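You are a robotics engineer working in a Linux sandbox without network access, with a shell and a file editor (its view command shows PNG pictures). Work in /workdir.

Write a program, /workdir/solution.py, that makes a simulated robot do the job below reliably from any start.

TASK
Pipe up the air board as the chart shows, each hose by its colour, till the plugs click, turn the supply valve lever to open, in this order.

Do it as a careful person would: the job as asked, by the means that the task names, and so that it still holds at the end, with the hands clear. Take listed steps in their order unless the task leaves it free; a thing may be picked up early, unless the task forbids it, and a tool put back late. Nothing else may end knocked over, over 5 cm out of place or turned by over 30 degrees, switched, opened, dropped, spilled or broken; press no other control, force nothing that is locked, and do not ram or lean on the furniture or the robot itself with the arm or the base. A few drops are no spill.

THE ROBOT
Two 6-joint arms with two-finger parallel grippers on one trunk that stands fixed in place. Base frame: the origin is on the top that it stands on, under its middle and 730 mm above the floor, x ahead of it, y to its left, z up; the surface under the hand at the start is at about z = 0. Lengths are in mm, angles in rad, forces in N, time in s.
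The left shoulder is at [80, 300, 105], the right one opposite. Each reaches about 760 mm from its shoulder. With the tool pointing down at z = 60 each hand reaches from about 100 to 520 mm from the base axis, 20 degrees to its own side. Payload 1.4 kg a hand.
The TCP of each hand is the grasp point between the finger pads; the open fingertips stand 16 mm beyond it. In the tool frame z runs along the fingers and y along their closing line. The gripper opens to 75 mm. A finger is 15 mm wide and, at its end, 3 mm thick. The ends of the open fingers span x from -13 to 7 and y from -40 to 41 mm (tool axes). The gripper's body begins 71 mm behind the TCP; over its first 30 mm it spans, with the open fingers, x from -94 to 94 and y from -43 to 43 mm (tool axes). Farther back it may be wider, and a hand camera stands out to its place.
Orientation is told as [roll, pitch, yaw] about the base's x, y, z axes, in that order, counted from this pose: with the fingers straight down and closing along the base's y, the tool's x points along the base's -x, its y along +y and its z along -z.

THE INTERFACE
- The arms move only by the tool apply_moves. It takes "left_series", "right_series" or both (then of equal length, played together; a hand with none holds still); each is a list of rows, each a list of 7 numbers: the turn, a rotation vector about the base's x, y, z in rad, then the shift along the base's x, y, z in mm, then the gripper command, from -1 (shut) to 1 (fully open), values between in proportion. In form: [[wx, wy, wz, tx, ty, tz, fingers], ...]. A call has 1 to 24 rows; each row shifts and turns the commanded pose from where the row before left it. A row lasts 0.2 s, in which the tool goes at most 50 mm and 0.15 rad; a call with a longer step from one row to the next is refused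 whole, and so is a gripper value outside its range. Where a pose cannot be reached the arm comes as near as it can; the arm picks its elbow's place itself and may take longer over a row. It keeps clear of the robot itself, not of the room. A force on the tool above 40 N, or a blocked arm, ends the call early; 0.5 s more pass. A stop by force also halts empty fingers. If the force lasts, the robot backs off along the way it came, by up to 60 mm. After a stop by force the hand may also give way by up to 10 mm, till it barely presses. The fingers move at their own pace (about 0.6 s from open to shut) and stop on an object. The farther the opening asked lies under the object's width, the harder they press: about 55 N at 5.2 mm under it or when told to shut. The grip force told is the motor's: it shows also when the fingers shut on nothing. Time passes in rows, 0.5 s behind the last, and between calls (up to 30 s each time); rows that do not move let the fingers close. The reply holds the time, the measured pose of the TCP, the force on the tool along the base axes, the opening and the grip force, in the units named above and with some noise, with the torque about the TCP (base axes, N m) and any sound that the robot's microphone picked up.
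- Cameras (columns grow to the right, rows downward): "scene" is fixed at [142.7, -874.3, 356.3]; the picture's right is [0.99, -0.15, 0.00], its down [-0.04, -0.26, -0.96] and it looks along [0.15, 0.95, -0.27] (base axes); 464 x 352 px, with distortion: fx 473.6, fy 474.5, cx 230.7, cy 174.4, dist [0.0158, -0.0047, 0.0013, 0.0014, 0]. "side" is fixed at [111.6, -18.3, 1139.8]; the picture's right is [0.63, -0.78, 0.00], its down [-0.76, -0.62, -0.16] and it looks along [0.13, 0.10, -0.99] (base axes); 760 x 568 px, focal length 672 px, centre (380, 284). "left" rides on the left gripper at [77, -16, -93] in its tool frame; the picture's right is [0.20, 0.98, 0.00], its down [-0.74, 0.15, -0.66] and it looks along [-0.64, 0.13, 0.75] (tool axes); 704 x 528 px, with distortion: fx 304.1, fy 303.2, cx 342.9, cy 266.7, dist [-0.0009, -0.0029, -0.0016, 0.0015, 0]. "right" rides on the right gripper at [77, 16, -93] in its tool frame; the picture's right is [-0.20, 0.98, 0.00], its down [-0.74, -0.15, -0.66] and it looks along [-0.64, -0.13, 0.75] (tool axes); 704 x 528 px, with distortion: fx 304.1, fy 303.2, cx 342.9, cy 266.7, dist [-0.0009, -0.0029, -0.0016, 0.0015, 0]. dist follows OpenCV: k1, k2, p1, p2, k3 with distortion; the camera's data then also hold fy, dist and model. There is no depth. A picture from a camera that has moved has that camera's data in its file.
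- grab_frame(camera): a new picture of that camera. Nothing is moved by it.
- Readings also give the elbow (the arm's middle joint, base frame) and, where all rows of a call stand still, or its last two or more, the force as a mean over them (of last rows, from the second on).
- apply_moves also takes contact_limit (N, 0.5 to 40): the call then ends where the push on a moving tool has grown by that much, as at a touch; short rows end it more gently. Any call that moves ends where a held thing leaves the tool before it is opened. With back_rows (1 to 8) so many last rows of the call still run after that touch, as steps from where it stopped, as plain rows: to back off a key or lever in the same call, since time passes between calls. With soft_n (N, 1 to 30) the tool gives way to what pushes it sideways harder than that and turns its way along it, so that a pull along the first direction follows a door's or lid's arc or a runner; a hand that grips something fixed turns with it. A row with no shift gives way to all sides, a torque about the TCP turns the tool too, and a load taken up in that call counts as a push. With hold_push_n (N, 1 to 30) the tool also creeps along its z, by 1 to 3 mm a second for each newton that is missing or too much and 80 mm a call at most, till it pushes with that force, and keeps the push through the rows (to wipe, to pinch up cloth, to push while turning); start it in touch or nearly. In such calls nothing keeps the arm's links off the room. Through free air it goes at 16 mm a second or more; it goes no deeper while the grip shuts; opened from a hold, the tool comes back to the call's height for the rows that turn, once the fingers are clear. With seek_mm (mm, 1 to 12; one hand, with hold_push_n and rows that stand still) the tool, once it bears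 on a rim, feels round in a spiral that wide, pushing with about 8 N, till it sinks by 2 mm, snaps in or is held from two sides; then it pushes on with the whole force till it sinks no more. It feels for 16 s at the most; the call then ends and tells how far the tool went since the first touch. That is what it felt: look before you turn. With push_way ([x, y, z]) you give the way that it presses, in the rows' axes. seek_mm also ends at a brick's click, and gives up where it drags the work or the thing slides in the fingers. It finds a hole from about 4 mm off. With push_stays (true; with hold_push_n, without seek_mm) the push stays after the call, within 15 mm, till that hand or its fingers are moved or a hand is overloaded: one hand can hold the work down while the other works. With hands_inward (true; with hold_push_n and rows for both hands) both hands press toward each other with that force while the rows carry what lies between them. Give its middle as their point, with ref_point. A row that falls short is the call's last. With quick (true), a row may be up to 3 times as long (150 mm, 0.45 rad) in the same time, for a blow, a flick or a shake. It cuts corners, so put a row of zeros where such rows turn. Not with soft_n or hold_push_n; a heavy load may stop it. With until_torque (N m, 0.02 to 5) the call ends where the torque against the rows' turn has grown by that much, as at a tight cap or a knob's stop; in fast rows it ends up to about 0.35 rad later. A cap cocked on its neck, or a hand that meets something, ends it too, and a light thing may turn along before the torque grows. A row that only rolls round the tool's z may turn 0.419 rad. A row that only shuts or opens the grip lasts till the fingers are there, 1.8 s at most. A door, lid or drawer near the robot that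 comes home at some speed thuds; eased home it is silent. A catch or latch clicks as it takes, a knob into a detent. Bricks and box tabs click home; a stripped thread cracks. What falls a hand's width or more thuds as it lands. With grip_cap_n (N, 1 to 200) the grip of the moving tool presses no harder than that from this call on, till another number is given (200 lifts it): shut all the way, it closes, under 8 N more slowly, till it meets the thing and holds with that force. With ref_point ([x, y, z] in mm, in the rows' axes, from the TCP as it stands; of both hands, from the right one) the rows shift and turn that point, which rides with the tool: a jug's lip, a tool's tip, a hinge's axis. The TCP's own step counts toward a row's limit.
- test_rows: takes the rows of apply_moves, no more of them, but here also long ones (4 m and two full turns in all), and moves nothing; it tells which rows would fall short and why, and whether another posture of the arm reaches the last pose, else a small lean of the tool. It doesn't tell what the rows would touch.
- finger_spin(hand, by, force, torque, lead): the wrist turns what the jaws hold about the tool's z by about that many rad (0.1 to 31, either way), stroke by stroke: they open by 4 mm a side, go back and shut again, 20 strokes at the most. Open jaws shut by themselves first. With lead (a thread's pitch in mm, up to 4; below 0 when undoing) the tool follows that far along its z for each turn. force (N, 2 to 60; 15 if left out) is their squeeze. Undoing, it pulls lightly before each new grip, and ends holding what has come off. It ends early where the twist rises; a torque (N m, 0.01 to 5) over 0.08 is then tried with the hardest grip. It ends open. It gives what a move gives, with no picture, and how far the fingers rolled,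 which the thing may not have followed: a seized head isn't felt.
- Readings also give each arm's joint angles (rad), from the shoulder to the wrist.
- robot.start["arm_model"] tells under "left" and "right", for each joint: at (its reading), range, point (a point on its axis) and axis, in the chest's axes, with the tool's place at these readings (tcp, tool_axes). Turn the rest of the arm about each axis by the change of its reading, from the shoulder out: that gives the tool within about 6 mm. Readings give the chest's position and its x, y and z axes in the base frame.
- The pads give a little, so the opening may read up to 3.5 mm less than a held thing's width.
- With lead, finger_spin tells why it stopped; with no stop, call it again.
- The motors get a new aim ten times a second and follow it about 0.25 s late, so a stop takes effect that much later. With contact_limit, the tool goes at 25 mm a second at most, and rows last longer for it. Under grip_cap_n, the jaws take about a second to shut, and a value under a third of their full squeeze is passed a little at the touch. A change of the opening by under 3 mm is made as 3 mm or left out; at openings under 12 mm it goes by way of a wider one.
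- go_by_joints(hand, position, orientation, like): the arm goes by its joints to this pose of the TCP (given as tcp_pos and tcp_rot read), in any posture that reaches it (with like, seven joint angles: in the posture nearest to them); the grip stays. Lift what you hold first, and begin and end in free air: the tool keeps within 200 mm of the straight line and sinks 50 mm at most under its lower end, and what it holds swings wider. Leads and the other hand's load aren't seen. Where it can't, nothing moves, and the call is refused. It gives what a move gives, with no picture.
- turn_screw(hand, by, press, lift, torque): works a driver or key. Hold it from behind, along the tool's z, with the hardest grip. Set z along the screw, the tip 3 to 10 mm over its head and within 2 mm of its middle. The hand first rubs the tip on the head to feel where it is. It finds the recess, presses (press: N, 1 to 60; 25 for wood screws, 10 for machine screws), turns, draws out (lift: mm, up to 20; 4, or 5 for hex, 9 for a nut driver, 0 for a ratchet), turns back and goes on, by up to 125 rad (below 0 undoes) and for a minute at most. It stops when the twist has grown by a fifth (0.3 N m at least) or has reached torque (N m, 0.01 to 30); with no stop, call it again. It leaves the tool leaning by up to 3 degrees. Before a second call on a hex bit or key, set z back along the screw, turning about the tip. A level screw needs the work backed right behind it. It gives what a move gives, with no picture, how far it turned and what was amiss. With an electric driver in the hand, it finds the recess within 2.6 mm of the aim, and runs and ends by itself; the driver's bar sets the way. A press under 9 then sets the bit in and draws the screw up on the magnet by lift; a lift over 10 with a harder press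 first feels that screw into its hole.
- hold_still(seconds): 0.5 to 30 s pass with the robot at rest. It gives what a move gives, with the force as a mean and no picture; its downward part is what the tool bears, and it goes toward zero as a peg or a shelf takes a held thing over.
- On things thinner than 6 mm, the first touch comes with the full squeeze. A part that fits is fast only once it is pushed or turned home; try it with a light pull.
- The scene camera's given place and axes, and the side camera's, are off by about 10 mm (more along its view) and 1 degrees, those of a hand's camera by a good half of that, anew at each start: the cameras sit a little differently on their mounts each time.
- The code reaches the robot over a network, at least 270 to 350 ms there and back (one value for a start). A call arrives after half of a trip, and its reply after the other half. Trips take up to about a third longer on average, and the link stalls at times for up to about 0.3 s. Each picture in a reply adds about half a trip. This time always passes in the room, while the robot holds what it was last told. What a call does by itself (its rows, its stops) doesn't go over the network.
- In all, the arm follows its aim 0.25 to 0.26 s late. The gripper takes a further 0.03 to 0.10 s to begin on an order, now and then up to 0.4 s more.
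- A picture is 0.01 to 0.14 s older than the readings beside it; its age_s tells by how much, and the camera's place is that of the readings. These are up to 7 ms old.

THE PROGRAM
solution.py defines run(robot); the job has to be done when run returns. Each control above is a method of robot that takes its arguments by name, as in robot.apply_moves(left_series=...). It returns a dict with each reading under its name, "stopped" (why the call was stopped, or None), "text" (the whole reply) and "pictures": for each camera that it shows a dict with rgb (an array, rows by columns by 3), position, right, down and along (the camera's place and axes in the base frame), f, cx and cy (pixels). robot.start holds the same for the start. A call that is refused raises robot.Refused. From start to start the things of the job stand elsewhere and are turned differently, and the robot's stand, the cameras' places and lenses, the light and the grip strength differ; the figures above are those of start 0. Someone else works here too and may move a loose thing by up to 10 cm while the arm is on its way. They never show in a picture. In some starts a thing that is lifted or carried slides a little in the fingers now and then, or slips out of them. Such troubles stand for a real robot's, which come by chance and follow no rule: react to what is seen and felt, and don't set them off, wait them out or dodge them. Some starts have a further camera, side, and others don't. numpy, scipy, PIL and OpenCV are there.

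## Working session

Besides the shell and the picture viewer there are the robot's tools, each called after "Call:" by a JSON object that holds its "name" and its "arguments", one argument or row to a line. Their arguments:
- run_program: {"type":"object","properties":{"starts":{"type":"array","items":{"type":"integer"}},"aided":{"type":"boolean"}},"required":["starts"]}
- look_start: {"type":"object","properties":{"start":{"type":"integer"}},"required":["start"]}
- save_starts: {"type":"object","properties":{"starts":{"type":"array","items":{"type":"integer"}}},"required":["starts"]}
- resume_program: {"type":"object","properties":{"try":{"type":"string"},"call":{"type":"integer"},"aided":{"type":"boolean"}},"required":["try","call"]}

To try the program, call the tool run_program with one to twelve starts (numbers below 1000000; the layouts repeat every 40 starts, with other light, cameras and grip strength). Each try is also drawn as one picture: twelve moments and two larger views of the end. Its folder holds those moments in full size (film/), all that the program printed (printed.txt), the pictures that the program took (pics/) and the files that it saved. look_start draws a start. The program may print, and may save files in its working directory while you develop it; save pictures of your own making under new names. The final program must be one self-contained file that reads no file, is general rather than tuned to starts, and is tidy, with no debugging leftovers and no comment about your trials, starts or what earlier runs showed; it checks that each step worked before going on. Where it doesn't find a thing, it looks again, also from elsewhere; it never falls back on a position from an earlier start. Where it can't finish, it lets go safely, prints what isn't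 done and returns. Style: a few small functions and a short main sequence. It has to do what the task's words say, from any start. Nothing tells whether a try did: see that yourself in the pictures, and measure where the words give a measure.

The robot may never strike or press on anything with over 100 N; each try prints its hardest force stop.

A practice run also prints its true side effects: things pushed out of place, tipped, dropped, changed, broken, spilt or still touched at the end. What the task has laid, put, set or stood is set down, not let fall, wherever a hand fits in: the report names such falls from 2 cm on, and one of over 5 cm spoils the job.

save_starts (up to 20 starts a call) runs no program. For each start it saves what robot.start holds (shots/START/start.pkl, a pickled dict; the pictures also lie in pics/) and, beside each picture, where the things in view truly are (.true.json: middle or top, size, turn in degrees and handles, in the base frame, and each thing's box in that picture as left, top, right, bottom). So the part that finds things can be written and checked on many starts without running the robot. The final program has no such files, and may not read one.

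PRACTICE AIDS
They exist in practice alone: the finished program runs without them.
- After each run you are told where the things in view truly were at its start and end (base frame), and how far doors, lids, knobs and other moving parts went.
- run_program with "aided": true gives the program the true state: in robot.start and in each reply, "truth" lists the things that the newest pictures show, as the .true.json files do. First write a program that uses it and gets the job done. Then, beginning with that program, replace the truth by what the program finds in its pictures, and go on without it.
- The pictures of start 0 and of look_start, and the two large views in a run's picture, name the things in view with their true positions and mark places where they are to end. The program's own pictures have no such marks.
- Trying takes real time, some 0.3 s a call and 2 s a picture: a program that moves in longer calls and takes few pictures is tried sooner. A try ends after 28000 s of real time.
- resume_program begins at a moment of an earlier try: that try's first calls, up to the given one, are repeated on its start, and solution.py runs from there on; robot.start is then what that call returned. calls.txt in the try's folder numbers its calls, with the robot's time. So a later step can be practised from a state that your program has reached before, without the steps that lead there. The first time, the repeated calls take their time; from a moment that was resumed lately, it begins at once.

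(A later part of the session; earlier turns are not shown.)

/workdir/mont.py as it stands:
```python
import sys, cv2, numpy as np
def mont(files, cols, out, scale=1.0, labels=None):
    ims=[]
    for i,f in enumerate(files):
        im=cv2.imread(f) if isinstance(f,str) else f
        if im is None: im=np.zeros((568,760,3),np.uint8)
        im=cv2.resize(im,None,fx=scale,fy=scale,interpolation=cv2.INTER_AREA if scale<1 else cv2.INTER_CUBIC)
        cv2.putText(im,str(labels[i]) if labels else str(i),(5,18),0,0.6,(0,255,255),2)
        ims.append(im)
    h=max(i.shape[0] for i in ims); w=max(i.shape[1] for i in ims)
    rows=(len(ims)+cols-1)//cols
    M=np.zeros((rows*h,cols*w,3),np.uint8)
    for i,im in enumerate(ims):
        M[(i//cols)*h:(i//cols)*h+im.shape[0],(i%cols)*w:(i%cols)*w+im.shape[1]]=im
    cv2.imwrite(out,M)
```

```bash
cd /workdir && sed -n 820,1200p src.py
```

```text
        if depth_in(arm, port) > 5:
            return True
        back = arm.tip - 14 * X
        arm.move(back, pace=5)
        if arm.tip[0] > back[0] + 10:  # the bore holds it fast
            arm.move(arm.tip + 12 * X, pace=5)
            return True
        del arm.plugged[port]
    return False


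def regrip(arm, port):
    """Takes a fresh, straight hold on the plug that sticks in this port."""
    arm.set_opening(NARROW - 6)
    arm.held = None
    for _ in range(4):
        plug = plug_in_port(arm.look(), port)
        if plug is None:
            return False
        plug = plug._replace(way=X)
        tip, axes = hand_pose(plug, hold_for(plug, -0.3))
        if np.linalg.norm(tip - arm.tip) < 1.5 and np.linalg.norm(turn_of(axes @ arm.axes.T)) < 0.05:
            break
        arm.move(tip, axes, pace=8)
    dev.note('regrip', port, stem_end(plug))  #dbg
    return grasp(arm, plug)


def press_home(arm, port):
    """Presses the plug in, ever more firmly, till it clicks."""
    for force in (25, 30, 34, 37):
        if not arm.clicked:
            arm.press(X, force)
        depth = depth_in(arm, port)
        dev.say('  pressed', force, depth, arm.clicked)  #dbg
        if arm.clicked and depth > HOME_DEPTH - 3:
            arm.plugged[port] = True
            return True
        arm.clicked = False
        if depth < 4 or (force > 25 and not regrip(arm, port)):
            break
    return False


# ---- Choosing what to do ----

def survey(arms, wanted, rows):
    """Looks over the table. Returns the likeliest loose plugs, no more of each colour than wanted, and the views."""
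    views, sighted, plugs = [], [], []
    for arm in sorted(arms, key=lambda arm: arm.side * (arm.tip[1] + arm.offsets[7])):
        for lookout in sorted(sum(LOOKOUTS[:rows], ()), key=lambda lookout: lookout[1]):
            arm.go_to_lookout(*lookout)
            views.append(arm.look(rough=True))
            found = [plug for colour in wanted for plug in find_plugs(views[-1], colour)]
            dev.plugs(views[-1], found, 'seen')  #dbg
            sighted += [(plug, views[-1]) for plug in found]
        if rows > 1:
            arm.go_to_lookout()
    for plug, view in sorted(sighted, key=lambda pair: -pair[0].score):
        same = [other.centre - plug.centre for other in plugs if other.colour == plug.colour]
        ray = unit(plug.centre - view.place)
        if len(same) < wanted[plug.colour] and all(np.linalg.norm(apart - ray * np.clip(apart @ ray, -30, 30)) > 11 for apart in same):
            plugs.append(plug)
    return plugs, views


def clutter(views, plugs, lengths, widths):
    """The share of these places around each plug's pose in which all views of them show a hose or plug."""
    places = np.array(list(product(lengths, widths, (0,))))
    points = np.array([plug.centre + places @ frame(plug.way).T for plug in plugs])
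    seen = np.sum([view.sees(points) for view in views], axis=0)
    taken = np.sum([view.read(view.masks["any"], points) for view in views], axis=0)
    return np.where(seen > 0, taken == seen, 0.2).mean(1)


def find_covers(views):
    """The pairs of colours (upper, lower) where one hose lies across another: both run on to either side, and one shows."""
    table = np.moveaxis(np.mgrid[-360:0:1.5, -600:400:1.5, 6:7][..., 0], 0, -1)
    kernels, counts = np.zeros((18, 25, 25), np.uint8), Counter()
    for (index, kernel), reach in product(enumerate(kernels), (-12, -9.5, -7, 7, 9.5, 12)):
        kernel[tuple((12 + reach * level(index * np.pi / 18)[:2]).round().astype(int))] = 1
    for view in views:
        shows = {colour: view.read(view.masks[colour], table) for colour in CHART}
        runs = {colour: np.any([cv2.erode(mask, kernel, borderValue=0) for kernel in kernels], axis=0) for colour, mask in shows.items()}
        counts.update({(a, b): int((shows[a] & runs[a] & runs[b]).sum()) for a, b in permutations(CHART, 2)})
    return {(a, b) for (a, b), count in counts.items() if count > 3 + counts[b, a] / 3}


def under_arch(point, colours, margin=28.0):
    """Whether the point lies under, or close by, an arch that one of these hoses makes once both its ends are in."""
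    for colour in colours:
        a, b = (PORTS[port][1] for port in CHART[colour])
        depth, half = (HOSE_LENGTH - 0.57 * (a - b)) / 2, (a - b) / 2
        if (max(-32 - point[0], 0) / (depth + margin)) ** 2.5 + abs((point[1] - b - half) / (half + margin)) ** 2.5 < 1:
            return True
    return False


def other_end(spot, side):
    """Where the free plug comes to lie when a hanging hose that curls to this side is let down with the held one at the spot."""
    return spot._replace(centre=spot.centre + [-28, 113 * side, 0], way=level(0.3 * side))


def free_end(spot, port, side):
    """Where that free plug comes to lie once the held one has gone on from the spot into the port."""
    ahead, aside = spot.centre[0] + 80, side * (spot.centre[1] - PORTS[port][1])
    return spot._replace(centre=np.array([-80 + 0.6 * ahead - 0.65 * aside, PORTS[port][1] + side * (141 + 0.42 * aside), SLEEVE_R]),
                         way=level(side * (0.57 + 0.008 * aside)))


def feasible(step):
    plug, arm, hold, spot, port = step
    last = before_port(plug, PORTS[port], -20) if port else spot
    return (arm.suits(*hand_pose(last, hold))
            and arm.reaches([hand_pose(plug, hold, 50), hand_pose(plug, hold), *route(step), hand_pose(last, hold)]))


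class Table:
    """What a survey shows, and the steps that could follow from it."""

    def __init__(self, arms, plugs, views):
        self.arms, self.plugged, self.plugs, self.views = arms, arms[0].plugged, plugs, views
        self.ends = {colour: [plug for plug in plugs if plug.colour == colour] for colour in CHART}
        self.open = {colour: [port for port in ports if port not in self.plugged] for colour, ports in CHART.items()}
        self.closed = [colour for colour in CHART if not self.open[colour]]

    def free_ends(self, colour, arches):
        return sum(not under_arch(plug.centre, arches) for plug in self.ends[colour])

    def order(self):
        """The hoses in the order that has the fewest lying under other hoses or under arches when their turn comes."""
        colours, covers = [colour for colour in CHART if self.ends[colour]], find_covers(self.views)
        dev.say('  covers', covers)  #dbg

        def cost(order):
            return sum((10, 2, 0)[self.free_ends(colour, [*self.closed, *order[:i]])] + 30 * i * (len(self.open[colour]) == 1)
                       + 12 * sum((other, colour) in covers for other in order[i + 1:]) for i, colour in enumerate(order))

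        return min(permutations(colours), key=cost)

    def curl(self, plug):
        """To which side of the plug the rest of its hose lies: 1 for left, -1 for right, 0 if that isn't seen."""
        return int(np.sign(sum(np.cross(plug.way, other.centre - plug.centre)[2] for other in self.ends[plug.colour])))

    def crowd(self, plugs):
        return clutter(self.views, plugs, range(-25, 26, 5), range(-21, 22, 3))

    def hemmed_in(self, end):
        """How many other hoses' plugs this plug, or the hose behind it, would lie close beside."""
        offsets = [(other.centre - end.centre) @ frame(end.way) for other in self.plugs if other.colour != end.colour]
        return sum(-170 < ahead < 50 and abs(aside) < 26 for ahead, aside, _ in offsets)

    def follow(self, plug, at):
        """A stand-in for the plug, with its axis on the hose this far behind it."""
        point, yaw, bends = plug.centre + max(at, NUT_END) * plug.way, heading(plug.way), np.linspace(-0.3, 0.3, 13)
        for _ in range(round((NUT_END - at) / 10)):
            rays = point - level(yaw + bends)[:, None] * np.arange(4, 25, 2)[:, None]
            yaw += bends[np.argmax(sum(view.read(view.masks[plug.colour], rays).sum(1) for view in self.views) - 8 * np.abs(bends))]
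            point = point - 10 * level(yaw)
        return plug._replace(centre=point - at * level(yaw), way=level(yaw)) if at < NUT_END else plug

    def to_port(self, plug, side, arches):
        """The steps that would take the plug straight into a port, the best first."""
        ports = self.open[plug.colour]
        if len(ports) == 1:
            port, spots = ports[0], [before_port(plug, PORTS[ports[0]], 35)]
        elif side:
            port = ports[side > 0]
            spots = [plug._replace(centre=np.array([x, PORTS[port][1] + side * y, SLEEVE_R]), way=X)
                     for x in (-80, -100, -60, -120) for y in (0, 20, -20, 40)]
            spots = [spot for spot in spots if not any(under_arch(end.centre, arches, 35) for end in (other_end(spot, side), free_end(spot, port, side)))
                     and not under_arch(spot.centre + [-45, 65 * side, 0], arches, 8)]
            crowds = self.crowd([free_end(spot, port, side) for spot in spots]).round(2) if spots else []
            spots = [spots[index] for index in np.argsort(crowds, kind="stable")[:4]]
        else:
            return []
        arms = sorted(self.arms, key=lambda arm: -arm.side * (plug.centre[1] + PORTS[port][1] + 2 * arm.offsets[7]))
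        grips = [(arm, hold_for(plug, pitch)) for pitch in (-0.3, -0.37, -0.22) for arm in arms]
        return [Step(plug, arm, hold, spot, port) for arm, hold in grips if spots and arm.suits(*hand_pose(plug, hold))
                and arm.suits(*hand_pose(before_port(plug, PORTS[port], -20), hold)) for spot in spots]

    def resting_places(self, plug, at, arches):
        """Poses to lay the plug down in, the best first, each with the plugs that would then lie clear of these arches."""
        side, ports = self.curl(plug), self.open[plug.colour]
        spots = [plug._replace(centre=np.array([x, y, SLEEVE_R]), way=X) for x in range(-190, -59, 26) for y in range(-530, 341, 20)]
        if len(ports) == 1:
            anchor = next(PORTS[port] for port in CHART[plug.colour] if port not in ports)
            places = [[(spot, 0)] for spot in spots if 80 < (spot.centre - anchor)[1] * np.sign((PORTS[ports[0]] - anchor)[1]) < 190
                      and spot.centre[0] > -150 and np.linalg.norm(spot.centre + (at + 32) * X - anchor) < 0.85 * (HOSE_LENGTH + at)]
        else:
            posts = [np.array([0, 0, 0]), *(arm.chain.points[0] * [1, 1, 0] for arm in self.arms)] - self.arms[0].offsets[6:]
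            places = [[(spot, side), (other_end(spot, side), -side)] for spot in spots if -530 < other_end(spot, side).centre[1] < 340
                      and np.linalg.norm(posts - spot.centre - [-130, 56 * side, 0], axis=1).min() > 130]
        lying, others = [[end for end, _ in place] for place in places], [colour for colour in CHART if colour != plug.colour]
        costs = (30 * sum(self.crowd(ends) for ends in zip(*lying)) + 15 * sum(clutter(self.views, ends, range(-160, -29, 10), range(-40, 41, 4)) for ends in zip(*lying))
                 + [sum(8 * under_arch(end.centre, arches, 35) + under_arch(end.centre, others) + 5 * self.hemmed_in(end) for end in ends) for ends in lying]
                 + [np.linalg.norm(ends[0].centre - PORTS[ports[0]]) / 200 for ends in lying])
        return [(lying[i][0], [end for end in places[i] if not under_arch(end[0].centre, arches, 35)]) for i in np.argsort(costs)]

    def to_rest(self, plug, at, arches):
        """The steps that would lay the plug down where the hose can be taken to a port once these arches stand."""
        grips = [(arm, hold_for(plug, pitch, at, back)) for back in (False, True) for pitch in (-0.3, -0.1, 0.1, 0.3, -0.5) for arm in self.arms]
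        grips = [(arm, hold) for arm, hold in grips if arm.reaches([hand_pose(plug, hold, 50), hand_pose(plug, hold)])][:5]
        places = self.resting_places(plug, at, arches)[:150] if grips else []
        for yaw, (spot, ends) in product((0.0, 0.8, -0.8, 1.4, -1.4), places):
            spot = spot._replace(way=level(yaw))
            able = [(arm, hold) for arm, hold in grips if (yaw == 0 or not hoists(arm, hold)) and arm.suits(*hand_pose(spot, hold))]
            if able and any(self.to_port(end, side or 1, arches) for end, side in ends):
                yield from (Step(plug, arm, hold, spot, None) for arm, hold in able)

    def grips(self, colour, misses):
        """Where the hose might be gripped, as (plug, how far along it), the most promising first."""
        def cost(grip):
            plug, at = grip
            point = plug.centre + at * plug.way
            beside = clutter(self.views, [plug._replace(centre=point)], range(-8, 15, 2), (-17, -14, -11, 11, 14, 17))[0]
            tries = sum(np.linalg.norm(point - miss) < 8 for miss in misses)
            overhung = 5 * under_arch(point, self.closed, 20) + 3 * under_arch(point + 28 * plug.way, self.closed, 18)
            return 6 * beside + 1.6 * tries + 2 * (plug.score < 0.8) + overhung + GRIPS[at]

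        grips = [(self.follow(plug, at), at) for plug, at in product(self.ends[colour], GRIPS)]
        return sorted(((cost(grip), *grip) for grip in grips), key=lambda grip: grip[0])

    def step_for(self, colour, arches, misses, direct):
        """The best step that can be done for this hose; if not `direct`, it is only laid aside."""
        options = [(cost, self.to_port(plug, self.curl(plug), arches)) for cost, plug, at in self.grips(colour, misses) if direct and at == GRIP_AT]
        options += [(cost + 2, self.to_rest(plug, at, arches)) for cost, plug, at in self.grips(colour, misses)]
        return next((step for _, steps in sorted(options, key=lambda option: option[0]) for step in islice(steps, 12) if feasible(step)), None)

    def next_step(self, misses, make_room):
        """The next step for the hose whose turn it is. Any hose that its arch would shut in is first laid aside."""
        order = self.order()
        dev.say('  order', order)  #dbg
        for colour in order:
            arches = [*self.closed, colour]
            shut_in = [other for other in order if make_room and other != colour and len(self.open[colour]) == 2
                       and self.free_ends(other, self.closed) and not self.free_ends(other, arches)]
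            steps = (self.step_for(other, self.closed if other == colour else arches, misses, other == colour) for other in (*shut_in, colour))
            step = next(filter(None, steps), None)
            if step:
                return step
        return None


# ---- The job ----

def take_step(step):
    """Picks the plug up and lays it on the spot or plugs it in. Returns whether that worked."""
    plug, arm, hold, spot, port = step
    try:
        return pick(arm, plug, hold) and carry(arm, step) and (port is None or (feed(arm, port) and press_home(arm, port)))
    finally:
        if port in arm.plugged or not holds(arm):
            let_go(arm)
        else:
            set_down(arm, spot._replace(centre=np.r_[min(spot.centre[0], -70), spot.centre[1], SLEEVE_R]))


def check_port(arms, port):
    """Looks at the port from close by and presses its plug home if need be. Returns whether it is home."""
    seated = before_port(Plug(None, None, X, 0), PORTS[port], -HOME_DEPTH)
    arm, other = sorted(arms, key=lambda arm: -arm.side * (PORTS[port][1] + arm.offsets[7]))
    if other.side * (other.tip[1] + other.offsets[7]) < 300:
        other.go_to_lookout()
    for aside in (0, 25, -25):
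        tip, axes = hand_pose(seated, hold_for(seated, -0.3), 50)
        arm.travel(tip + aside * Y - 15 * X, axes)
        plug = plug_in_port(arm.look(rough=True), port)
        dev.note('check', port, plug and stem_end(plug), plug and plug.score)  #dbg
        if plug:
            break
    else:
        del arm.plugged[port]
        return False
    arm.plugged[port] &= bool(stem_end(plug)[0] > HOME_DEPTH - 1.8)
    if not arm.plugged[port]:
        arm.clicked = False
        if regrip(arm, port) and not press_home(arm, port):
            arm.plugged[port] = bool(depth_in(arm, port) > HOME_DEPTH - 1)
        let_go(arm)
    return arm.plugged[port]


def pipe_up(arms, plugged):
    misses, rows, laid_aside = [], 1, 0
    for _ in range(50):
        wanted = Counter(colour for colour, ports in CHART.items() for port in ports if port not in plugged)
        if not wanted:
            if all([check_port(arms, port) for port in PORTS]):
                return
            continue
        plugs, views = survey(arms, wanted, rows)
        dev.jobs([(plug, plug.colour[0]) for plug in plugs])  #dbg
        if sum(plug.score > 0.7 for plug in plugs) < sum(wanted.values()) and rows < 2:
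            rows += 1
            continue
        step = Table(arms, plugs, views).next_step(misses, laid_aside < 8)
        done = step and take_step(step)
        dev.step(step, done)  #dbg
        if step and not done:
            misses.append(hand_pose(step.plug, step.hold)[0] * [1, 1, 0] + step.plug.centre * Z)
            if step.port in plugged:
                check_port(arms, step.port)
        laid_aside += bool(step and not step.port)
        rows = 1 if step else 3
        if len(misses) > 7 or _ > 35:  #dbg
            break  #dbg
    raise GiveUp("not all hoses could be plugged in")


def behind_lever(arm, angle, gap, height):
    """The hand's pose with the shut fingers this far behind the handle. They lean as much as the reach needs."""
    reach = LEVER_PIVOT + arm.offsets[6:] - arm.chain.points[0]
    tip = LEVER_PIVOT + np.array([9 + gap, -66, height]) @ turn(angle * Z)
    return tip, tool_axes(pitch=-0.55 + 0.12 * angle - 0.1 * (height > 100), yaw=heading(reach))


def see_lever(arm):
    for aside in (0, 25, -50):
        arm.move(arm.tip + aside * Y)
        angle = lever_angle(arm.look(rough=True))
        if angle is not None:
            return angle
    raise GiveUp("the supply valve's lever wasn't found")


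def draw_lever(arm, angle):
    """Draws the handle round in strokes that grow firmer till it moves; ends at its stop, or if the fingers slide off."""
    force = 7.0
    for height in (110, 74):
        arm.move(*behind_lever(arm, angle, 10, height), pace=12)
        arm.look()
    for _ in range(25):
        arm.move(*behind_lever(arm, angle, 0, 73), pace=6)
        arm.press(-X @ turn((angle + 0.1) * Z) - 0.3 * (angle < 0.6) * Z, force)
        before, angle = angle, lever_angle(arm.look())
        dev.say('  lever', force, angle and np.degrees(angle))  #dbg
        angle = before if angle is None else angle
        if arm.tip[2] > 87 or (angle > 1.5 and angle - before < 0.02) or force > 35:
            break
        force += 3 * (angle - before < 0.1)
    arm.move(*behind_lever(arm, angle, 8, max(arm.tip[2], 76)), pace=10)
    arm.move(*behind_lever(arm, angle, 8, 120), pace=15)


def open_lever(arms):
    for arm in arms:
        arm.go_to_lookout()
    arms = sorted(arms, key=lambda arm: -arm.side * (arm.offsets[7] - 60))
    arm = next((arm for arm in arms if arm.reaches([behind_lever(arm, *at) for at in ((0, 10, 110), (0, 10, 73), (1.6, 0, 73))])), None)
    if not arm:
        raise GiveUp("the supply valve's lever is out of reach")
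    arm.opening = 0.0
    for _ in range(4):
        arm.travel(*behind_lever(arm, 0, -60, 125))
        angle = see_lever(arm)
        dev.note('LEVER', arm.name, np.degrees(angle))  #dbg
        if angle > 1.52:
            return arm.go_to_lookout()
        draw_lever(arm, angle)
    raise GiveUp("the supply valve's lever didn't go all the way")


def run(robot):
    plugged = {}  # the ports with a plug in them, each with whether it has clicked
    arms = [Arm(robot, name, plugged) for name in ("left", "right")]
    try:
        find_board(arms[1], find_board(arms[0]))
        pipe_up(arms, plugged)
        open_lever(arms)
        print("All hoses are plugged in and the supply valve is open.")
    except (GiveUp, robot.Refused) as reason:
        print(f"Not done: {reason}. Ports left open: {[port for port in PORTS if not plugged.get(port)]}; the supply valve isn't open.")
```

```bash
cd /workdir && cat dev.py && cat build.py && cat ov.sh && cat t_plan2.py && cat t_why.py && cat tr.py && cat top.py && nproc && ls runs
```

```text
import cv2, pickle, sys, numpy as np
from scipy.spatial.transform import Rotation
np.set_printoptions(precision=1,suppress=True,linewidth=250,floatmode='fixed')
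N=[0]; LOG=[]; OUT=[None]; S=[None]; QUIET=[False]
def say(*a):
    if QUIET[0]: return
    if OUT[0] is None: OUT[0]=open('trace.txt','w')
    print(*[f'{x:.2f}' if isinstance(x,(float,np.floating)) else x for x in a],file=OUT[0],flush=True)
def rpy(axes): return np.degrees(Rotation.from_matrix(axes@np.diag([-1.,1,-1])).as_euler('xyz'))
def sent(a,steps):
    r=a.reply; extra=[l[:130] for l in r['text'].split('\n') if not l.startswith(('left_','right_','time','chest','left joints','right joints','stops so far'))]
    say('    mv',a.name[0],'t',r['time'],len(steps),'tip',a.tip,'rpy',rpy(a.axes),'F',a.read('contact_force'),'w',float(a.read('width')),*extra)
def log(a,view,answer={}):
    N[0]+=1; view.n=N[0]; T=answer.get('truth') or []; view.truth=T['things'] if isinstance(T,dict) else T
    if ORG[0] is None:
        for t in view.truth:
            if 'pivot' in t: ORG[0]=np.array([428,t['pivot'][1],0.])
ORG=[None]
def true_of(view,p):
    T=[t for t in getattr(view,'truth',[]) if t['name']==p.colour+' hose plug']
    if not T or ORG[0] is None: return ''
    t=min(T,key=lambda t:np.linalg.norm(np.array(t['centre'])-ORG[0]-p.centre)); e=p.centre+4*p.way-(np.array(t['centre'])-ORG[0])
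    dy=(np.degrees(np.arctan2(p.way[1],p.way[0]))-t.get('yaw',0)-90+180)%360-180
    extra={k:v for k,v in t.items() if k not in ('name','centre','yaw','box','size','top_z')}
    return f'ERR {e} {dy:.0f} {extra or ""}'
def jobs(pairs): say('  jobs',*[f'{port}{p.centre.round().astype(int)}{np.degrees(np.arctan2(p.way[1],p.way[0])):.0f}/{p.score:.1f}' for p,port in pairs])
def step(s,done):
    if not s: return note('STEP','no plan')
    p,a,h,spot,port=s
    note('STEP',p.colour[0],port or 'rest',p.centre.round().astype(int),'%.0f'%np.degrees(np.arctan2(p.way[1],p.way[0])),a.name[0],'p%.2f'%-np.arcsin(h.way[2]),'at%.0f'%-(h.centre@h.way),'back' if h.way[0]>0 else '',f'-> {spot.centre[:2].astype(int)}','ok' if done else 'FAIL',f't={a.reply["time"]:.0f} v{N[0]}')
def looked(a,view):
    m=getattr(view,'miss',None)
    say('    look',view.n,a.name[0],'placed' if view.placed else 'UNPLACED',np.round(view.score),*(('miss',np.degrees(m[:3]),m[3:]) if m is not None else ()),'tip',a.tip)
    if not QUIET[0]:
        cv2.imwrite(f'v{view.n:03d}.jpg',view.rgb[:,:,::-1],[cv2.IMWRITE_JPEG_QUALITY,96,cv2.IMWRITE_JPEG_SAMPLING_FACTOR,cv2.IMWRITE_JPEG_SAMPLING_FACTOR_444])
        pickle.dump(dict(axes=view.axes,place=view.place,focal=view.focal,centre=view.centre,clear=np.packbits(view.clear),white=a.white,plugged=dict(a.plugged),tip=a.tip,tool=a.axes,placed=view.placed),open(f'v{view.n:03d}.pkl','wb'))
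def plugs(view,ps,tag=''):
    for p in ps: say('   ',tag,view.n,p.colour,p.centre,'yaw %.0f tilt %.0f q %.2f'%(np.degrees(np.arctan2(p.way[1],p.way[0])),np.degrees(np.arcsin(p.way[2])),p.score),true_of(view,p))
    if not QUIET[0]:
        with open(f'v{view.n:03d}.pkl','ab') as f: pickle.dump([tuple(p) for p in ps],f)
def load(run,n):
    import src
    f=open(f'{run}/v{n:03d}.pkl','rb'); d=pickle.load(f); ps=[]
    while True:
        try: ps+=[src.Plug(*p) for p in pickle.load(f)]
        except EOFError: break
    v=src.View.__new__(src.View); v.rgb=cv2.imread(f'{run}/v{n:03d}.jpg')[:,:,::-1].copy(); v.image=cv2.GaussianBlur(v.rgb.astype(np.float32),(0,0),0.7)
    v.__dict__.update(d); v.clear=np.unpackbits(d['clear']).reshape(v.rgb.shape[:2]); v.sort_colours(d['white']); v.plugs=ps; v.n=n
    return v
def draw(view,ps=(),board=True,plugged=()):
    import src
    im=cv2.resize(view.rgb[:,:,::-1],None,fx=2,fy=2,interpolation=cv2.INTER_CUBIC)
    cs,_=cv2.findContours(cv2.resize(view.clear,None,fx=2,fy=2),cv2.RETR_LIST,cv2.CHAIN_APPROX_SIMPLE); cv2.drawContours(im,cs,-1,(255,128,0),1)
    for E in ([src.board_edges(plugged if isinstance(plugged,dict) else dict.fromkeys(plugged,True),view.place)] if board else [])+[src.plug_edges(p,view.place) for p in ps]:
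        d,_,f,s=view.find_edges(E,2)
        for p,a,b,e in zip(view.project(E.point)*2+.5,f,s,d):
            if b>0: cv2.circle(im,(int(p[0]*4),int(p[1]*4)),5,(0,255,0) if a>0 and abs(e)<1 else (255,0,255),-1,cv2.LINE_AA,2)
    for p in ps:
        a,b=(view.project(np.array([p.centre,p.centre+50*p.way]))*2).astype(int); cv2.arrowedLine(im,tuple(map(int,(a+b)//2+(b-a)//6)),tuple(map(int,b)),(255,255,0),1,cv2.LINE_AA); cv2.putText(im,'%s%.2f'%(p.colour[0],p.score),tuple(map(int,b)),0,.7,(255,255,0),2)
    return im

import time
T0=time.time()
def note(*a):
    def f(x):
        if hasattr(x,'centre'): return f'relay{x.centre[:2]}'
        return '' if x is None else f'{x:.1f}' if isinstance(x,float) else str(x)
    s=' '.join(f(x) for x in a); say('NOTE',s,'real %.0f'%(time.time()-T0))
import sys,re
s=open('/workdir/src.py').read()
if sys.argv[1:]==['clean']:
    s=''.join(l for l in s.splitlines(True) if not l.rstrip().endswith('#dbg'))
else:
    s=s.replace('import dev  #dbg',"import sys; sys.path.insert(0,'/workdir'); import dev")
    if sys.argv[1:]: s+='\n'+open(sys.argv[1]).read()
open('/workdir/solution.py','w').write(s); compile(s,'solution.py','exec'); print(len(s.splitlines()),'lines')
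#!/bin/bash
# usage: ov.sh RUN [starts...]: steps overview; with -f only the failed ones
r=$(printf %03d $1); shift
for s in ${@:-$(ls -d runs/${r}_start* | sed 's/.*start//' | sort -n)}; do echo "== $s: $(grep NOTE runs/${r}_start$s/trace.txt | grep -v "NOTE board" | grep -v "NOTE check" | sed 's/NOTE //; s/ real [0-9]*//; s/STEP //; s/  */ /g; s/\[ /[/g; s/ p-0.30//; s/ at-6//' | sed -E '/ (rest|no) |FAIL|regrip|LEVER/!s/^(\w \w+) .*/\1/; s/ t=[0-9]+//' | paste -sd';')"; done
import sys,re,glob,time,numpy as np,dev,src
from t_plan import offline
def surveys(run):
    out=[];looks=[]
    for l in open(run+'/trace.txt'):
        m=re.match(r'\s+look (\d+) .*tip \[(.*)\]',l)
        if m: looks.append((int(m[1]),float(m[2].split()[2])))
        if l.strip().startswith('jobs'):
            ids=[]
            for n,z in looks[::-1]:
                if z<110 or len(ids)>=14: break
                ids.append(n)
            out.append([ids,'']); looks=[]
        if 'NOTE STEP' in l and out: out[-1][1]=re.sub(r'\s+',' ',l[10:].split(' t=')[0]).replace('[ ','[')
    return out
if __name__=='__main__':
  for a in sys.argv[1:]:
    r,s,*k=a.split('_'); run='runs/%s_start%s'%(r.zfill(3),s)
    for i,(ids,txt) in enumerate(surveys(run)):
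        if not txt or k and str(i) not in k: continue
        T=offline(run,ids); t=time.time(); st=T.next_step([],True); t=time.time()-t
        new='none' if not st else '%s %s %s %.0f %s p%.1f at%.0f -> %s %.0f'%(st.plug.colour[0],st.port or 'rest',st.plug.centre.round().astype(int),np.degrees(src.heading(st.plug.way)),st.arm.name[0],-np.arcsin(st.hold.way[2]),-(st.hold.centre@st.hold.way),st.spot.centre[:2].astype(int),np.degrees(src.heading(st.spot.way)))
        print(s,i,txt,' NEW',re.sub(r'\s+',' ',new),'%.1fs'%t)
import sys,numpy as np,dev,src
from src import *
from t_plan import offline
from t_plan2 import surveys
for a in sys.argv[1:]:
    r,s,k=a.split('_'); run='runs/%s_start%s'%(r.zfill(3),s); ids,txt=surveys(run)[int(k)]
    T=offline(run,ids); print(a,txt,T.order())
    c=T.order()[0] if T.order() else None
    for cost,plug,at in (T.grips(c,[]) if c else []):
        if at==GRIP_AT:
            st=T.to_port(plug,T.curl(plug),T.closed)
            print('   %.1f'%cost,plug.centre.round(),'%.0f q%.1f'%(np.degrees(heading(plug.way)),plug.score),'side',T.curl(plug),'port steps',len(st),'feasible',sum(feasible(x) for x in st),'arms',[a.name for a in T.arms if a.suits(*hand_pose(plug,hold_for(plug,-0.3)))])
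import sys,re,glob
# usage: tr.py run from_view to_view
run=glob.glob('runs/%s_start%s'%(sys.argv[1].split('_')[0].zfill(3),(sys.argv[1]+'_*').split('_')[1]))[0]; a,b=int(sys.argv[2]),int(sys.argv[3]); n=0; out=[]
for l in open(run+'/trace.txt'):
    l=re.sub(r'\s+',' ',l).strip().replace('[ ','[')
    m=re.match(r'look (\d+)',l)
    if m: n=int(m[1])
    if not a<=n<=b or l.startswith(('seen','test')): continue
    l=l.replace("the arm was blocked; the commanded pose is now the measured","BLOCKED").replace('stopped in row','row').replace(' (right hand):','').replace(' (left hand):','')
    if m:
        mm=re.search(r'miss (\[.*?\]) (\[.*?\])',l)
        big=mm and max(abs(float(x)) for x in mm[2][1:-1].split())>2
        out[-1:]=[(out[-1] if out else '')+f' |v{n}'+(' UNPL' if 'UNPL' in l else '')+(f' miss{mm[2]}' if big else '')]
    elif l.startswith(('held','over','down','near')) and re.match(r'\w+ \d+ ',l):
        out[-1]+=' '+(re.search(r'yaw.*',l)[0] if l.startswith('held') else l[:4]+' '+re.search(r'\[.*',l)[0])
    elif l.startswith('in hand'): out[-1]+=' '+re.sub(r'\] \[.*?\]',']',l,count=1).replace('in hand','h')
    else: out.append(re.sub(r' w (11.90|28.\d+)','',l).replace('mv ','').replace(' tip ',' ').replace(' rpy ',' '))
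print('\n'.join(out))
import sys,re,glob,cv2,numpy as np,dev
from mont import mont
# usage: top.py run cols scale [first last]: top-down mosaic of each survey
run=glob.glob('runs/%s_start%s'%(sys.argv[1].split('_')[0].zfill(3),(sys.argv[1]+'_*').split('_')[1]))[0]
cols,sc=int(sys.argv[2]),float(sys.argv[3]); lo,hi=(int(sys.argv[4]),int(sys.argv[5])) if len(sys.argv)>4 else (0,999)
L=open(run+'/trace.txt').read().split('\n'); surveys=[]; looks=[]
for l in L:
    m=re.match(r'\s+look (\d+) .*tip \[(.*)\]',l)
    if m: looks.append((int(m[1]),float(m[2].split()[2])))
    if l.strip().startswith('jobs'):
        ids=[]
        for n,z in looks[::-1]:
            if z<110 or len(ids)>=14: break
            ids.append(n)
        surveys.append([ids,'']); looks=[]
    if 'NOTE STEP' in l and surveys: surveys[-1][1]=re.sub(r'\s+',' ',l[10:].split(' t=')[0]).replace('[ ','[')
xs,ys=np.mgrid[60:-400:-1.0,400:-620:-1.0]; ims=[]; names=[]
for k,(ids,txt) in enumerate(surveys):
    if not lo<=k<=hi: continue
    best=np.full(xs.shape,1e9); im=np.zeros(xs.shape+(3,),np.uint8); P=np.stack([xs,ys,np.full_like(xs,8)],-1)
    for n in ids:
        try: v=dev.load(run,n)
        except Exception: continue
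        d=np.linalg.norm((P-v.place)[...,:2],axis=-1); ok=v.sees(P)&(d<best); uv=v.project(P).astype(np.float32)
        im[ok]=np.clip(cv2.remap(v.rgb,uv[...,0],uv[...,1],1)[ok]*(235/v.white),0,255); best[ok]=d[ok]
    im=im[:,:,::-1].copy()
    import src
    for name,p in src.PORTS.items(): cv2.putText(im,name,(int(400-p[1])-12,30),0,.7,(255,255,255),2)
    m=re.match(r'\w \w+ \[(.*?)\](?:.*-> \[(.*?)\])?',txt)
    if m:
        a=[int(x) for x in m[1].split()]; cv2.circle(im,(400-a[1],60-a[0]),24,(255,0,255),2)
        if m[2]: b=[int(x) for x in m[2].split()]; cv2.arrowedLine(im,(400-a[1],60-a[0]),(400-b[1],60-b[0]),(255,0,255),2)
    cv2.putText(im,txt,(5,450),0,1,(255,255,255),2); ims.append(im); names.append(str(k))
mont(ims,cols,'v/a.png',sc,names)
2
003_start0
004_start0
005_start0
006_start0
007_start0
008_start0
009_start0
010_start0
011_start0
012_start0
013_start1
014_start0
015_start0
016_start2
016_start3
016_start4
017_start2
017_start3
018_start0
018_start12
018_start6
018_start7
018_start8
019_start0
019_start10
019_start7
019_start8
020_start0
020_start1
020_start2
020_start6
020_start7
020_start8
021_start0
021_start7
022_start0
022_start7
023_start0
023_start1
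023_start2
023_start6
023_start7
023_start8
024_start0
024_start10
024_start11
024_start12
024_start13
024_start14
024_start15
024_start3
024_start4
024_start5
024_start8
024_start9
```

```bash
cd /workdir && ./ov.sh 24 0 4 5 8 9 10 12 14 3; python top.py 24_3 2 0.6 2 9; cat t_plan.py | head -40
```

```text
== 0: b P;b S;g rest [-57 -155 6] 6 r -> [-86 -470] ok v49;r UP;r A;g B;g DOWN;w rest [-57 135 6] 6 l -> [-60 310] ok v115;y T;y IN;w OUT;w N;LEVER left 0.0;LEVER left 90.0
== 4: b P;b S [-88 -35 6] 10 l -> [-62 25] FAIL v37;b S;g DOWN;g B;r UP;r A;w N [-135 92 7] -30 l -> [-80 270] FAIL v118;w N [-135 92 7] -30 l -> [-80 270] FAIL v125;w OUT;w N [-72 309 6] 31 l -> [-62 250] FAIL v145;w N;y T;y IN;LEVER left 0.0;LEVER left 6.0;LEVER left 90.0
== 5: r UP;r A;g rest [-87 -19 6] -12 l -> [-138 -150] ok v50;g rest [-139 -142 6] 6 r -> [-86 -450] ok v60;g B;g DOWN;b S;b P;w rest [-47 141 6] 6 l -> [-60 330] ok v125;y T;y IN;w OUT;w N;LEVER left 1.0;LEVER left 10.0;LEVER left 11.0;LEVER left 90.0
== 8: r A;r UP;w OUT;w N;g rest [-75 -33 6] -8 r -> [-60 -470] ok v79;g B;g DOWN;b S;b P;y rest [-94 300 6] -26 l -> [-164 150] ok v191;y T;y IN;LEVER right -1.0;LEVER right 90.0
== 9: regrip N [9.5 250.0 45.0];w N;w OUT;b S;b P;g DOWN;g B;r UP;r A;y T;y IN;LEVER left 0.0;LEVER left 90.0
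== 10: b rest [-112 -190 6] 26 r -> [-60 -410] ok v14;r UP;r A;w N [-176 30 7] 20 l -> [-80 250] FAIL v64;g rest [-55 40 6] -12 l -> [-86 10] ok v72;g rest [-122 -107 6] -19 r -> [-86 -450] ok v80;g B;g DOWN;b P;b S;w OUT;regrip N [12.8 250.2 45.2];w N;y rest [-38 306 6] -13 l -> [-164 150] ok v181;y T;y IN;LEVER left -1.0;LEVER left 90.0
== 12: g DOWN;g B;w N;w OUT;b S;b P;r rest [-177 -249 6] 17 r -> [-164 -210] ok v91;r rest [-164 -215 6] -4 r -> [-164 -250] ok v100;r rest [-157 -243 6] 22 r -> [-164 -190] ok v109;r rest [-164 -194 6] -6 r -> [-164 -250] ok v117;r rest [-157 -245 6] 25 r -> [-164 -190] ok v126;r rest [-163 -190 6] -4 l -> [-164 -230] ok v134;r rest [-156 -220 6] 22 l -> [-164 -170] ok v142;r UP;r A;y T;y IN;LEVER left 0.0;LEVER left 90.0
== 14: g B;g DOWN;w OUT;w N;b S;b P;r rest [-171 -417 6] -25 r -> [-60 -170] ok v145;r UP;r A;y T;y IN;LEVER left 0.0;LEVER left 90.0
== 3: b rest [-74 -180 6] -30 r -> [-60 -370] ok v14;r rest [-77 -323 6] -27 r -> [-164 -210] FAIL v22;r rest [-119 -413 6] -25 r -> [-112 -190] ok v30;r A;r UP;g rest [-76 -78 6] -35 l -> [-164 -150] ok v64;w N;w OUT;b P;b S;g B;g DOWN [-50 -301 6] -20 r -> [-62 -425] FAIL v154;g DOWN [-44 -349 10] -23 r -> [-62 -425] FAIL v180;g DOWN;y rest [-153 293 6] 21 l -> [-164 110] ok v210;y rest [-166 112 6] -3 l -> [-164 70] ok v218;y rest [-162 70 6] -4 l -> [-164 30] ok v226;y rest [-164 31 6] 0 l -> [-164 110] ok v236;y T;y IN;LEVER left 0.0;LEVER left 90.0
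import dev,src,sys,time,pickle,re,numpy as np
from src import *
dev.QUIET[0]=True
def offline(run,ids):
    n=int(run.split('start')[1])%40
    class R:
        start=pickle.load(open(f'shots/{n}/start.pkl','rb'))
        def test_rows(self,**k): return "every row is in reach"
    views=[dev.load(run,i) for i in ids]; plugged={p:True for p in views[0].plugged}
    arms=[Arm(R(),name,plugged) for name in ('left','right')]
    Y0=float(re.search(r'board left \[\s*\S+\s+(\S+)',open(run+'/trace.txt').read())[1])
    for a in arms: a.offsets[6:8]=428,Y0; a.update()
    plugs=[]
    for p in sorted((p for v in views for p in v.plugs),key=lambda p:-p.score):
        same=[q for q in plugs if q.colour==p.colour]
        if len(same)<sum(port not in plugged for port in CHART[p.colour]) and all(np.linalg.norm(q.centre-p.centre)>25 for q in same): plugs.append(p)
    return Table(arms,plugs,views)
if __name__=='__main__':
  for s in (0,1,2,6,7):
    run=f'runs/020_start{s}'; k=8 if s==6 else 7
    T=offline(run,range(k,k+4)); t=time.time(); print(s,find_covers(T.views),'%.1f'%(time.time()-t),T.order()); t=time.time()
    st=T.next_step([],True); print('   ',st.plug.colour,st.plug.centre,st.arm.name,st.spot.centre,st.port,'%.1fs'%(time.time()-t))
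```

View /workdir/v/a.png

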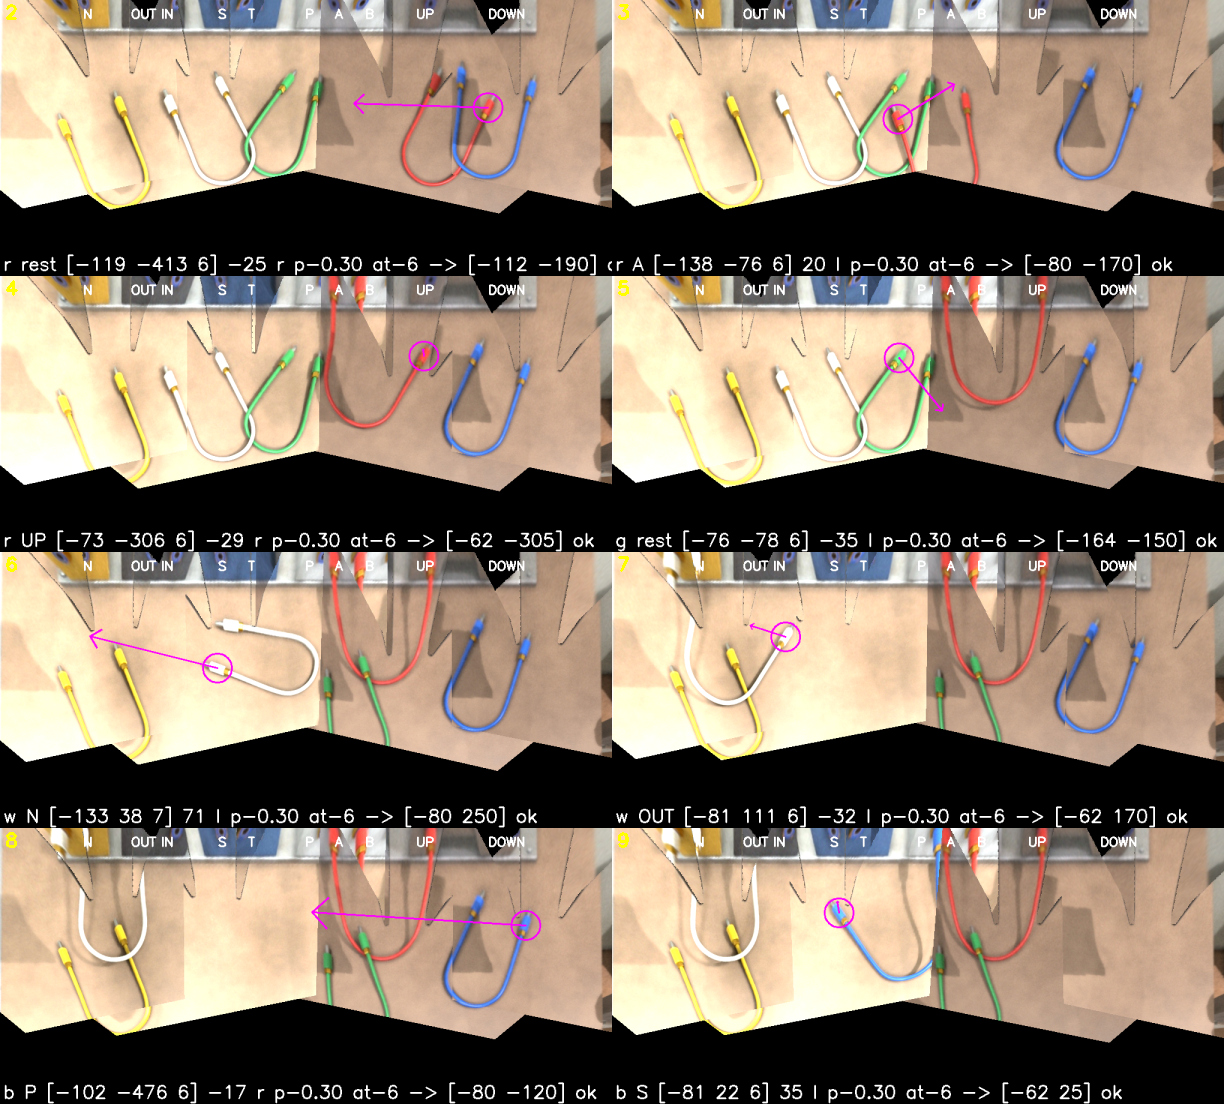

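```bash
cd /workdir && for s in 0 3 4 5 8 9 10 12 14; do echo "$s: $(grep -E '^ *lever |NOTE LEVER' runs/024_start$s/trace.txt | sed -E 's/ *lever ([0-9]+)\.00 (-?[0-9]+|None).*/\1:\2/; s/NOTE LEVER (\w)\w+ (\S+).*/[\1 \2]/' | paste -sd' ')"; done; grep -o '"name": "[a-z]* hose"[^}]*' -h runs/024_start0/*.json 2>/dev/null | head; ls runs/024_start0 | grep -v '^v[0-9]' 
```

```text
0: [l 0.0] 7:0 10:0 13:3 16:19 16:27 16:38 16:50 16:74 16:90 16:90 [l 90.0]
3: [l 0.0] 7:0 10:0 13:8 13:19 13:26 13:40 13:54 13:72 13:80 13:90 13:90 [l 90.0]
4: [l 0.0] 7:0 10:0 13:10 13:23 13:33 13:44 13:54 13:60 13:66 13:None 16:None 19:59 22:27 25:6 28:7 [l 6.0] 7:6 10:8 13:16 13:22 13:25 16:40 16:54 16:73 16:90 16:90 [l 90.0]
5: [l 1.0] 7:0 10:0 13:0 16:7 16:18 16:29 16:36 16:45 16:52 16:None 19:64 19:63 22:33 25:10 28:11 [l 10.0] 7:10 10:10 13:14 16:24 16:31 16:37 16:49 16:59 16:None 19:75 19:66 22:38 25:9 28:None 31:None 34:None 37:None [l 11.0] 7:11 10:12 13:18 13:25 13:31 13:35 16:42 16:50 16:57 16:66 16:87 16:90 19:None [l 90.0]
8: [r -1.0] 7:0 10:0 13:4 16:39 16:59 16:62 19:77 19:89 19:90 [r 90.0]
9: [l 0.0] 7:0 10:1 13:6 16:29 16:44 16:61 16:82 16:90 16:90 [l 90.0]
10: [l -1.0] 7:0 10:0 13:4 16:20 16:31 16:39 16:50 16:59 16:76 16:90 16:90 [l 90.0]
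12: [l 0.0] 7:0 10:1 13:7 13:19 13:32 13:45 13:61 13:74 13:84 13:90 13:90 [l 90.0]
14: [l 0.0] 7:0 10:0 13:12 13:24 13:29 16:42 16:57 16:71 16:87 16:90 19:89 [l 90.0]
calls.txt
film
film.png
pics
printed.txt
solution.py
trace.txt
```

```bash
cd /workdir && n=$(grep -n "NOTE LEVER" runs/024_start4/trace.txt | head -1 | cut -d: -f1); tail -n +$n runs/024_start4/trace.txt | grep -vE "aim miss" | sed -E 's/ +/ /g; s/\[ /[/g; s/rpy \[[^]]*\]//; s/ w [0-9.]+//; s/look ([0-9]+) l (\w+).*tip/v\1 \2/' | head -52 | cut -c1-110
```

```text
NOTE LEVER left 0.0 real 2413
 mv l t 925.60 7 tip [108.5 -66.4 109.2]  F [-7.2 3.2 -3.3]
 v202 placed [106.7 -67.1 110.6]
 mv l t 927.80 4 tip [108.9 -67.9 78.0]  F [-4.7 1.8 -1.6]
 v203 placed [108.8 -68.1 78.1]
 mv l t 930.20 4 tip [107.5 -71.4 79.0]  F [7.3 -2.7 2.0]
 mv l t 933.20 11 tip [107.4 -71.4 78.9]  F [1.2 0.0 -1.5]
 v204 placed [109.8 -70.1 78.1]
 lever 7.00 0.00
 mv l t 935.60 4 tip [108.4 -69.4 77.6]  F [-1.4 1.7 -2.5]
 mv l t 938.60 11 tip [108.3 -69.6 77.5]  F [-1.2 0.8 -1.8]
 v205 placed [108.8 -69.5 78.9]
 lever 10.00 0.00
 mv l t 941.00 4 tip [107.1 -69.2 78.7]  F [6.3 -2.0 -1.0]
 mv l t 944.50 13 tip [95.7 -69.1 78.1]  F [0.3 1.6 -1.6]
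 v206 placed [96.8 -69.8 77.7]
 lever 13.00 10.00
 mv l t 946.70 4 tip [96.0 -69.7 78.0]  F [10.6 -3.8 0.7]
 mv l t 950.20 13 tip [82.0 -66.8 77.6]  F [-0.7 1.3 -2.3]
 v207 placed [82.4 -67.2 77.5]
 lever 13.00 23.00
 mv l t 952.40 4 tip [81.6 -67.8 77.9]  F [11.0 -3.2 0.8]
 mv l t 955.90 13 tip [69.9 -63.4 78.1]  F [1.3 0.2 -2.0]
 v208 placed [70.4 -62.9 78.3]
 lever 13.00 33.00
 mv l t 957.90 3 tip [69.0 -63.7 79.3]  F [10.7 -3.4 1.6]
 mv l t 961.40 13 tip [56.9 -58.2 79.9]  F [1.2 1.5 -2.9]
 v209 placed [57.1 -57.9 79.8]
 lever 13.00 44.00
 mv l t 963.50 3 tip [56.9 -57.8 80.3]  F [11.0 -4.5 3.3]
 mv l t 967.00 13 tip [46.9 -51.5 79.7]  F [2.4 0.4 0.9]
 v210 placed [46.9 -51.5 80.1]
 lever 13.00 54.00
 mv l t 969.00 3 tip [46.5 -51.2 79.6]  F [4.8 -0.7 3.8]
 mv l t 972.50 13 tip [42.0 -47.1 78.9]  F [1.2 1.2 2.4]
 v211 placed [42.1 -47.4 79.8]
 lever 13.00 60.00
 mv l t 974.60 3 tip [41.8 -46.7 78.9]  F [7.6 -3.7 10.0]
 mv l t 978.10 13 tip [35.5 -43.8 75.4]  F [1.6 0.7 5.9]
 v212 placed [35.4 -44.4 76.1]
 lever 13.00 66.00
 mv l t 980.30 3 tip [36.3 -41.7 76.6]  F [8.0 -4.3 7.8]
 mv l t 983.70 13 tip [4.3 -26.3 63.2]  F [-0.4 -0.1 3.6]
 v213 UNPLACED [4.3 -26.3 63.2]
 lever 13.00 None
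 mv l t 986.50 6 tip [-17.9 -14.7 51.0]  F [-8.2 2.1 1.7]
 mv l t 989.90 13 tip [-15.7 23.1 51.2]  F [-2.0 5.0 4.3]
 v214 placed [-18.3 26.6 50.4]
 lever 16.00 None
 mv l t 994.20 14 tip [0.1 -13.6 49.6]  F [-4.8 8.2 5.7]
 mv l t 997.70 13 tip [22.9 -17.4 68.6]  F [-4.6 9.3 9.4]
 v215 placed [22.0 -15.9 68.7]
```

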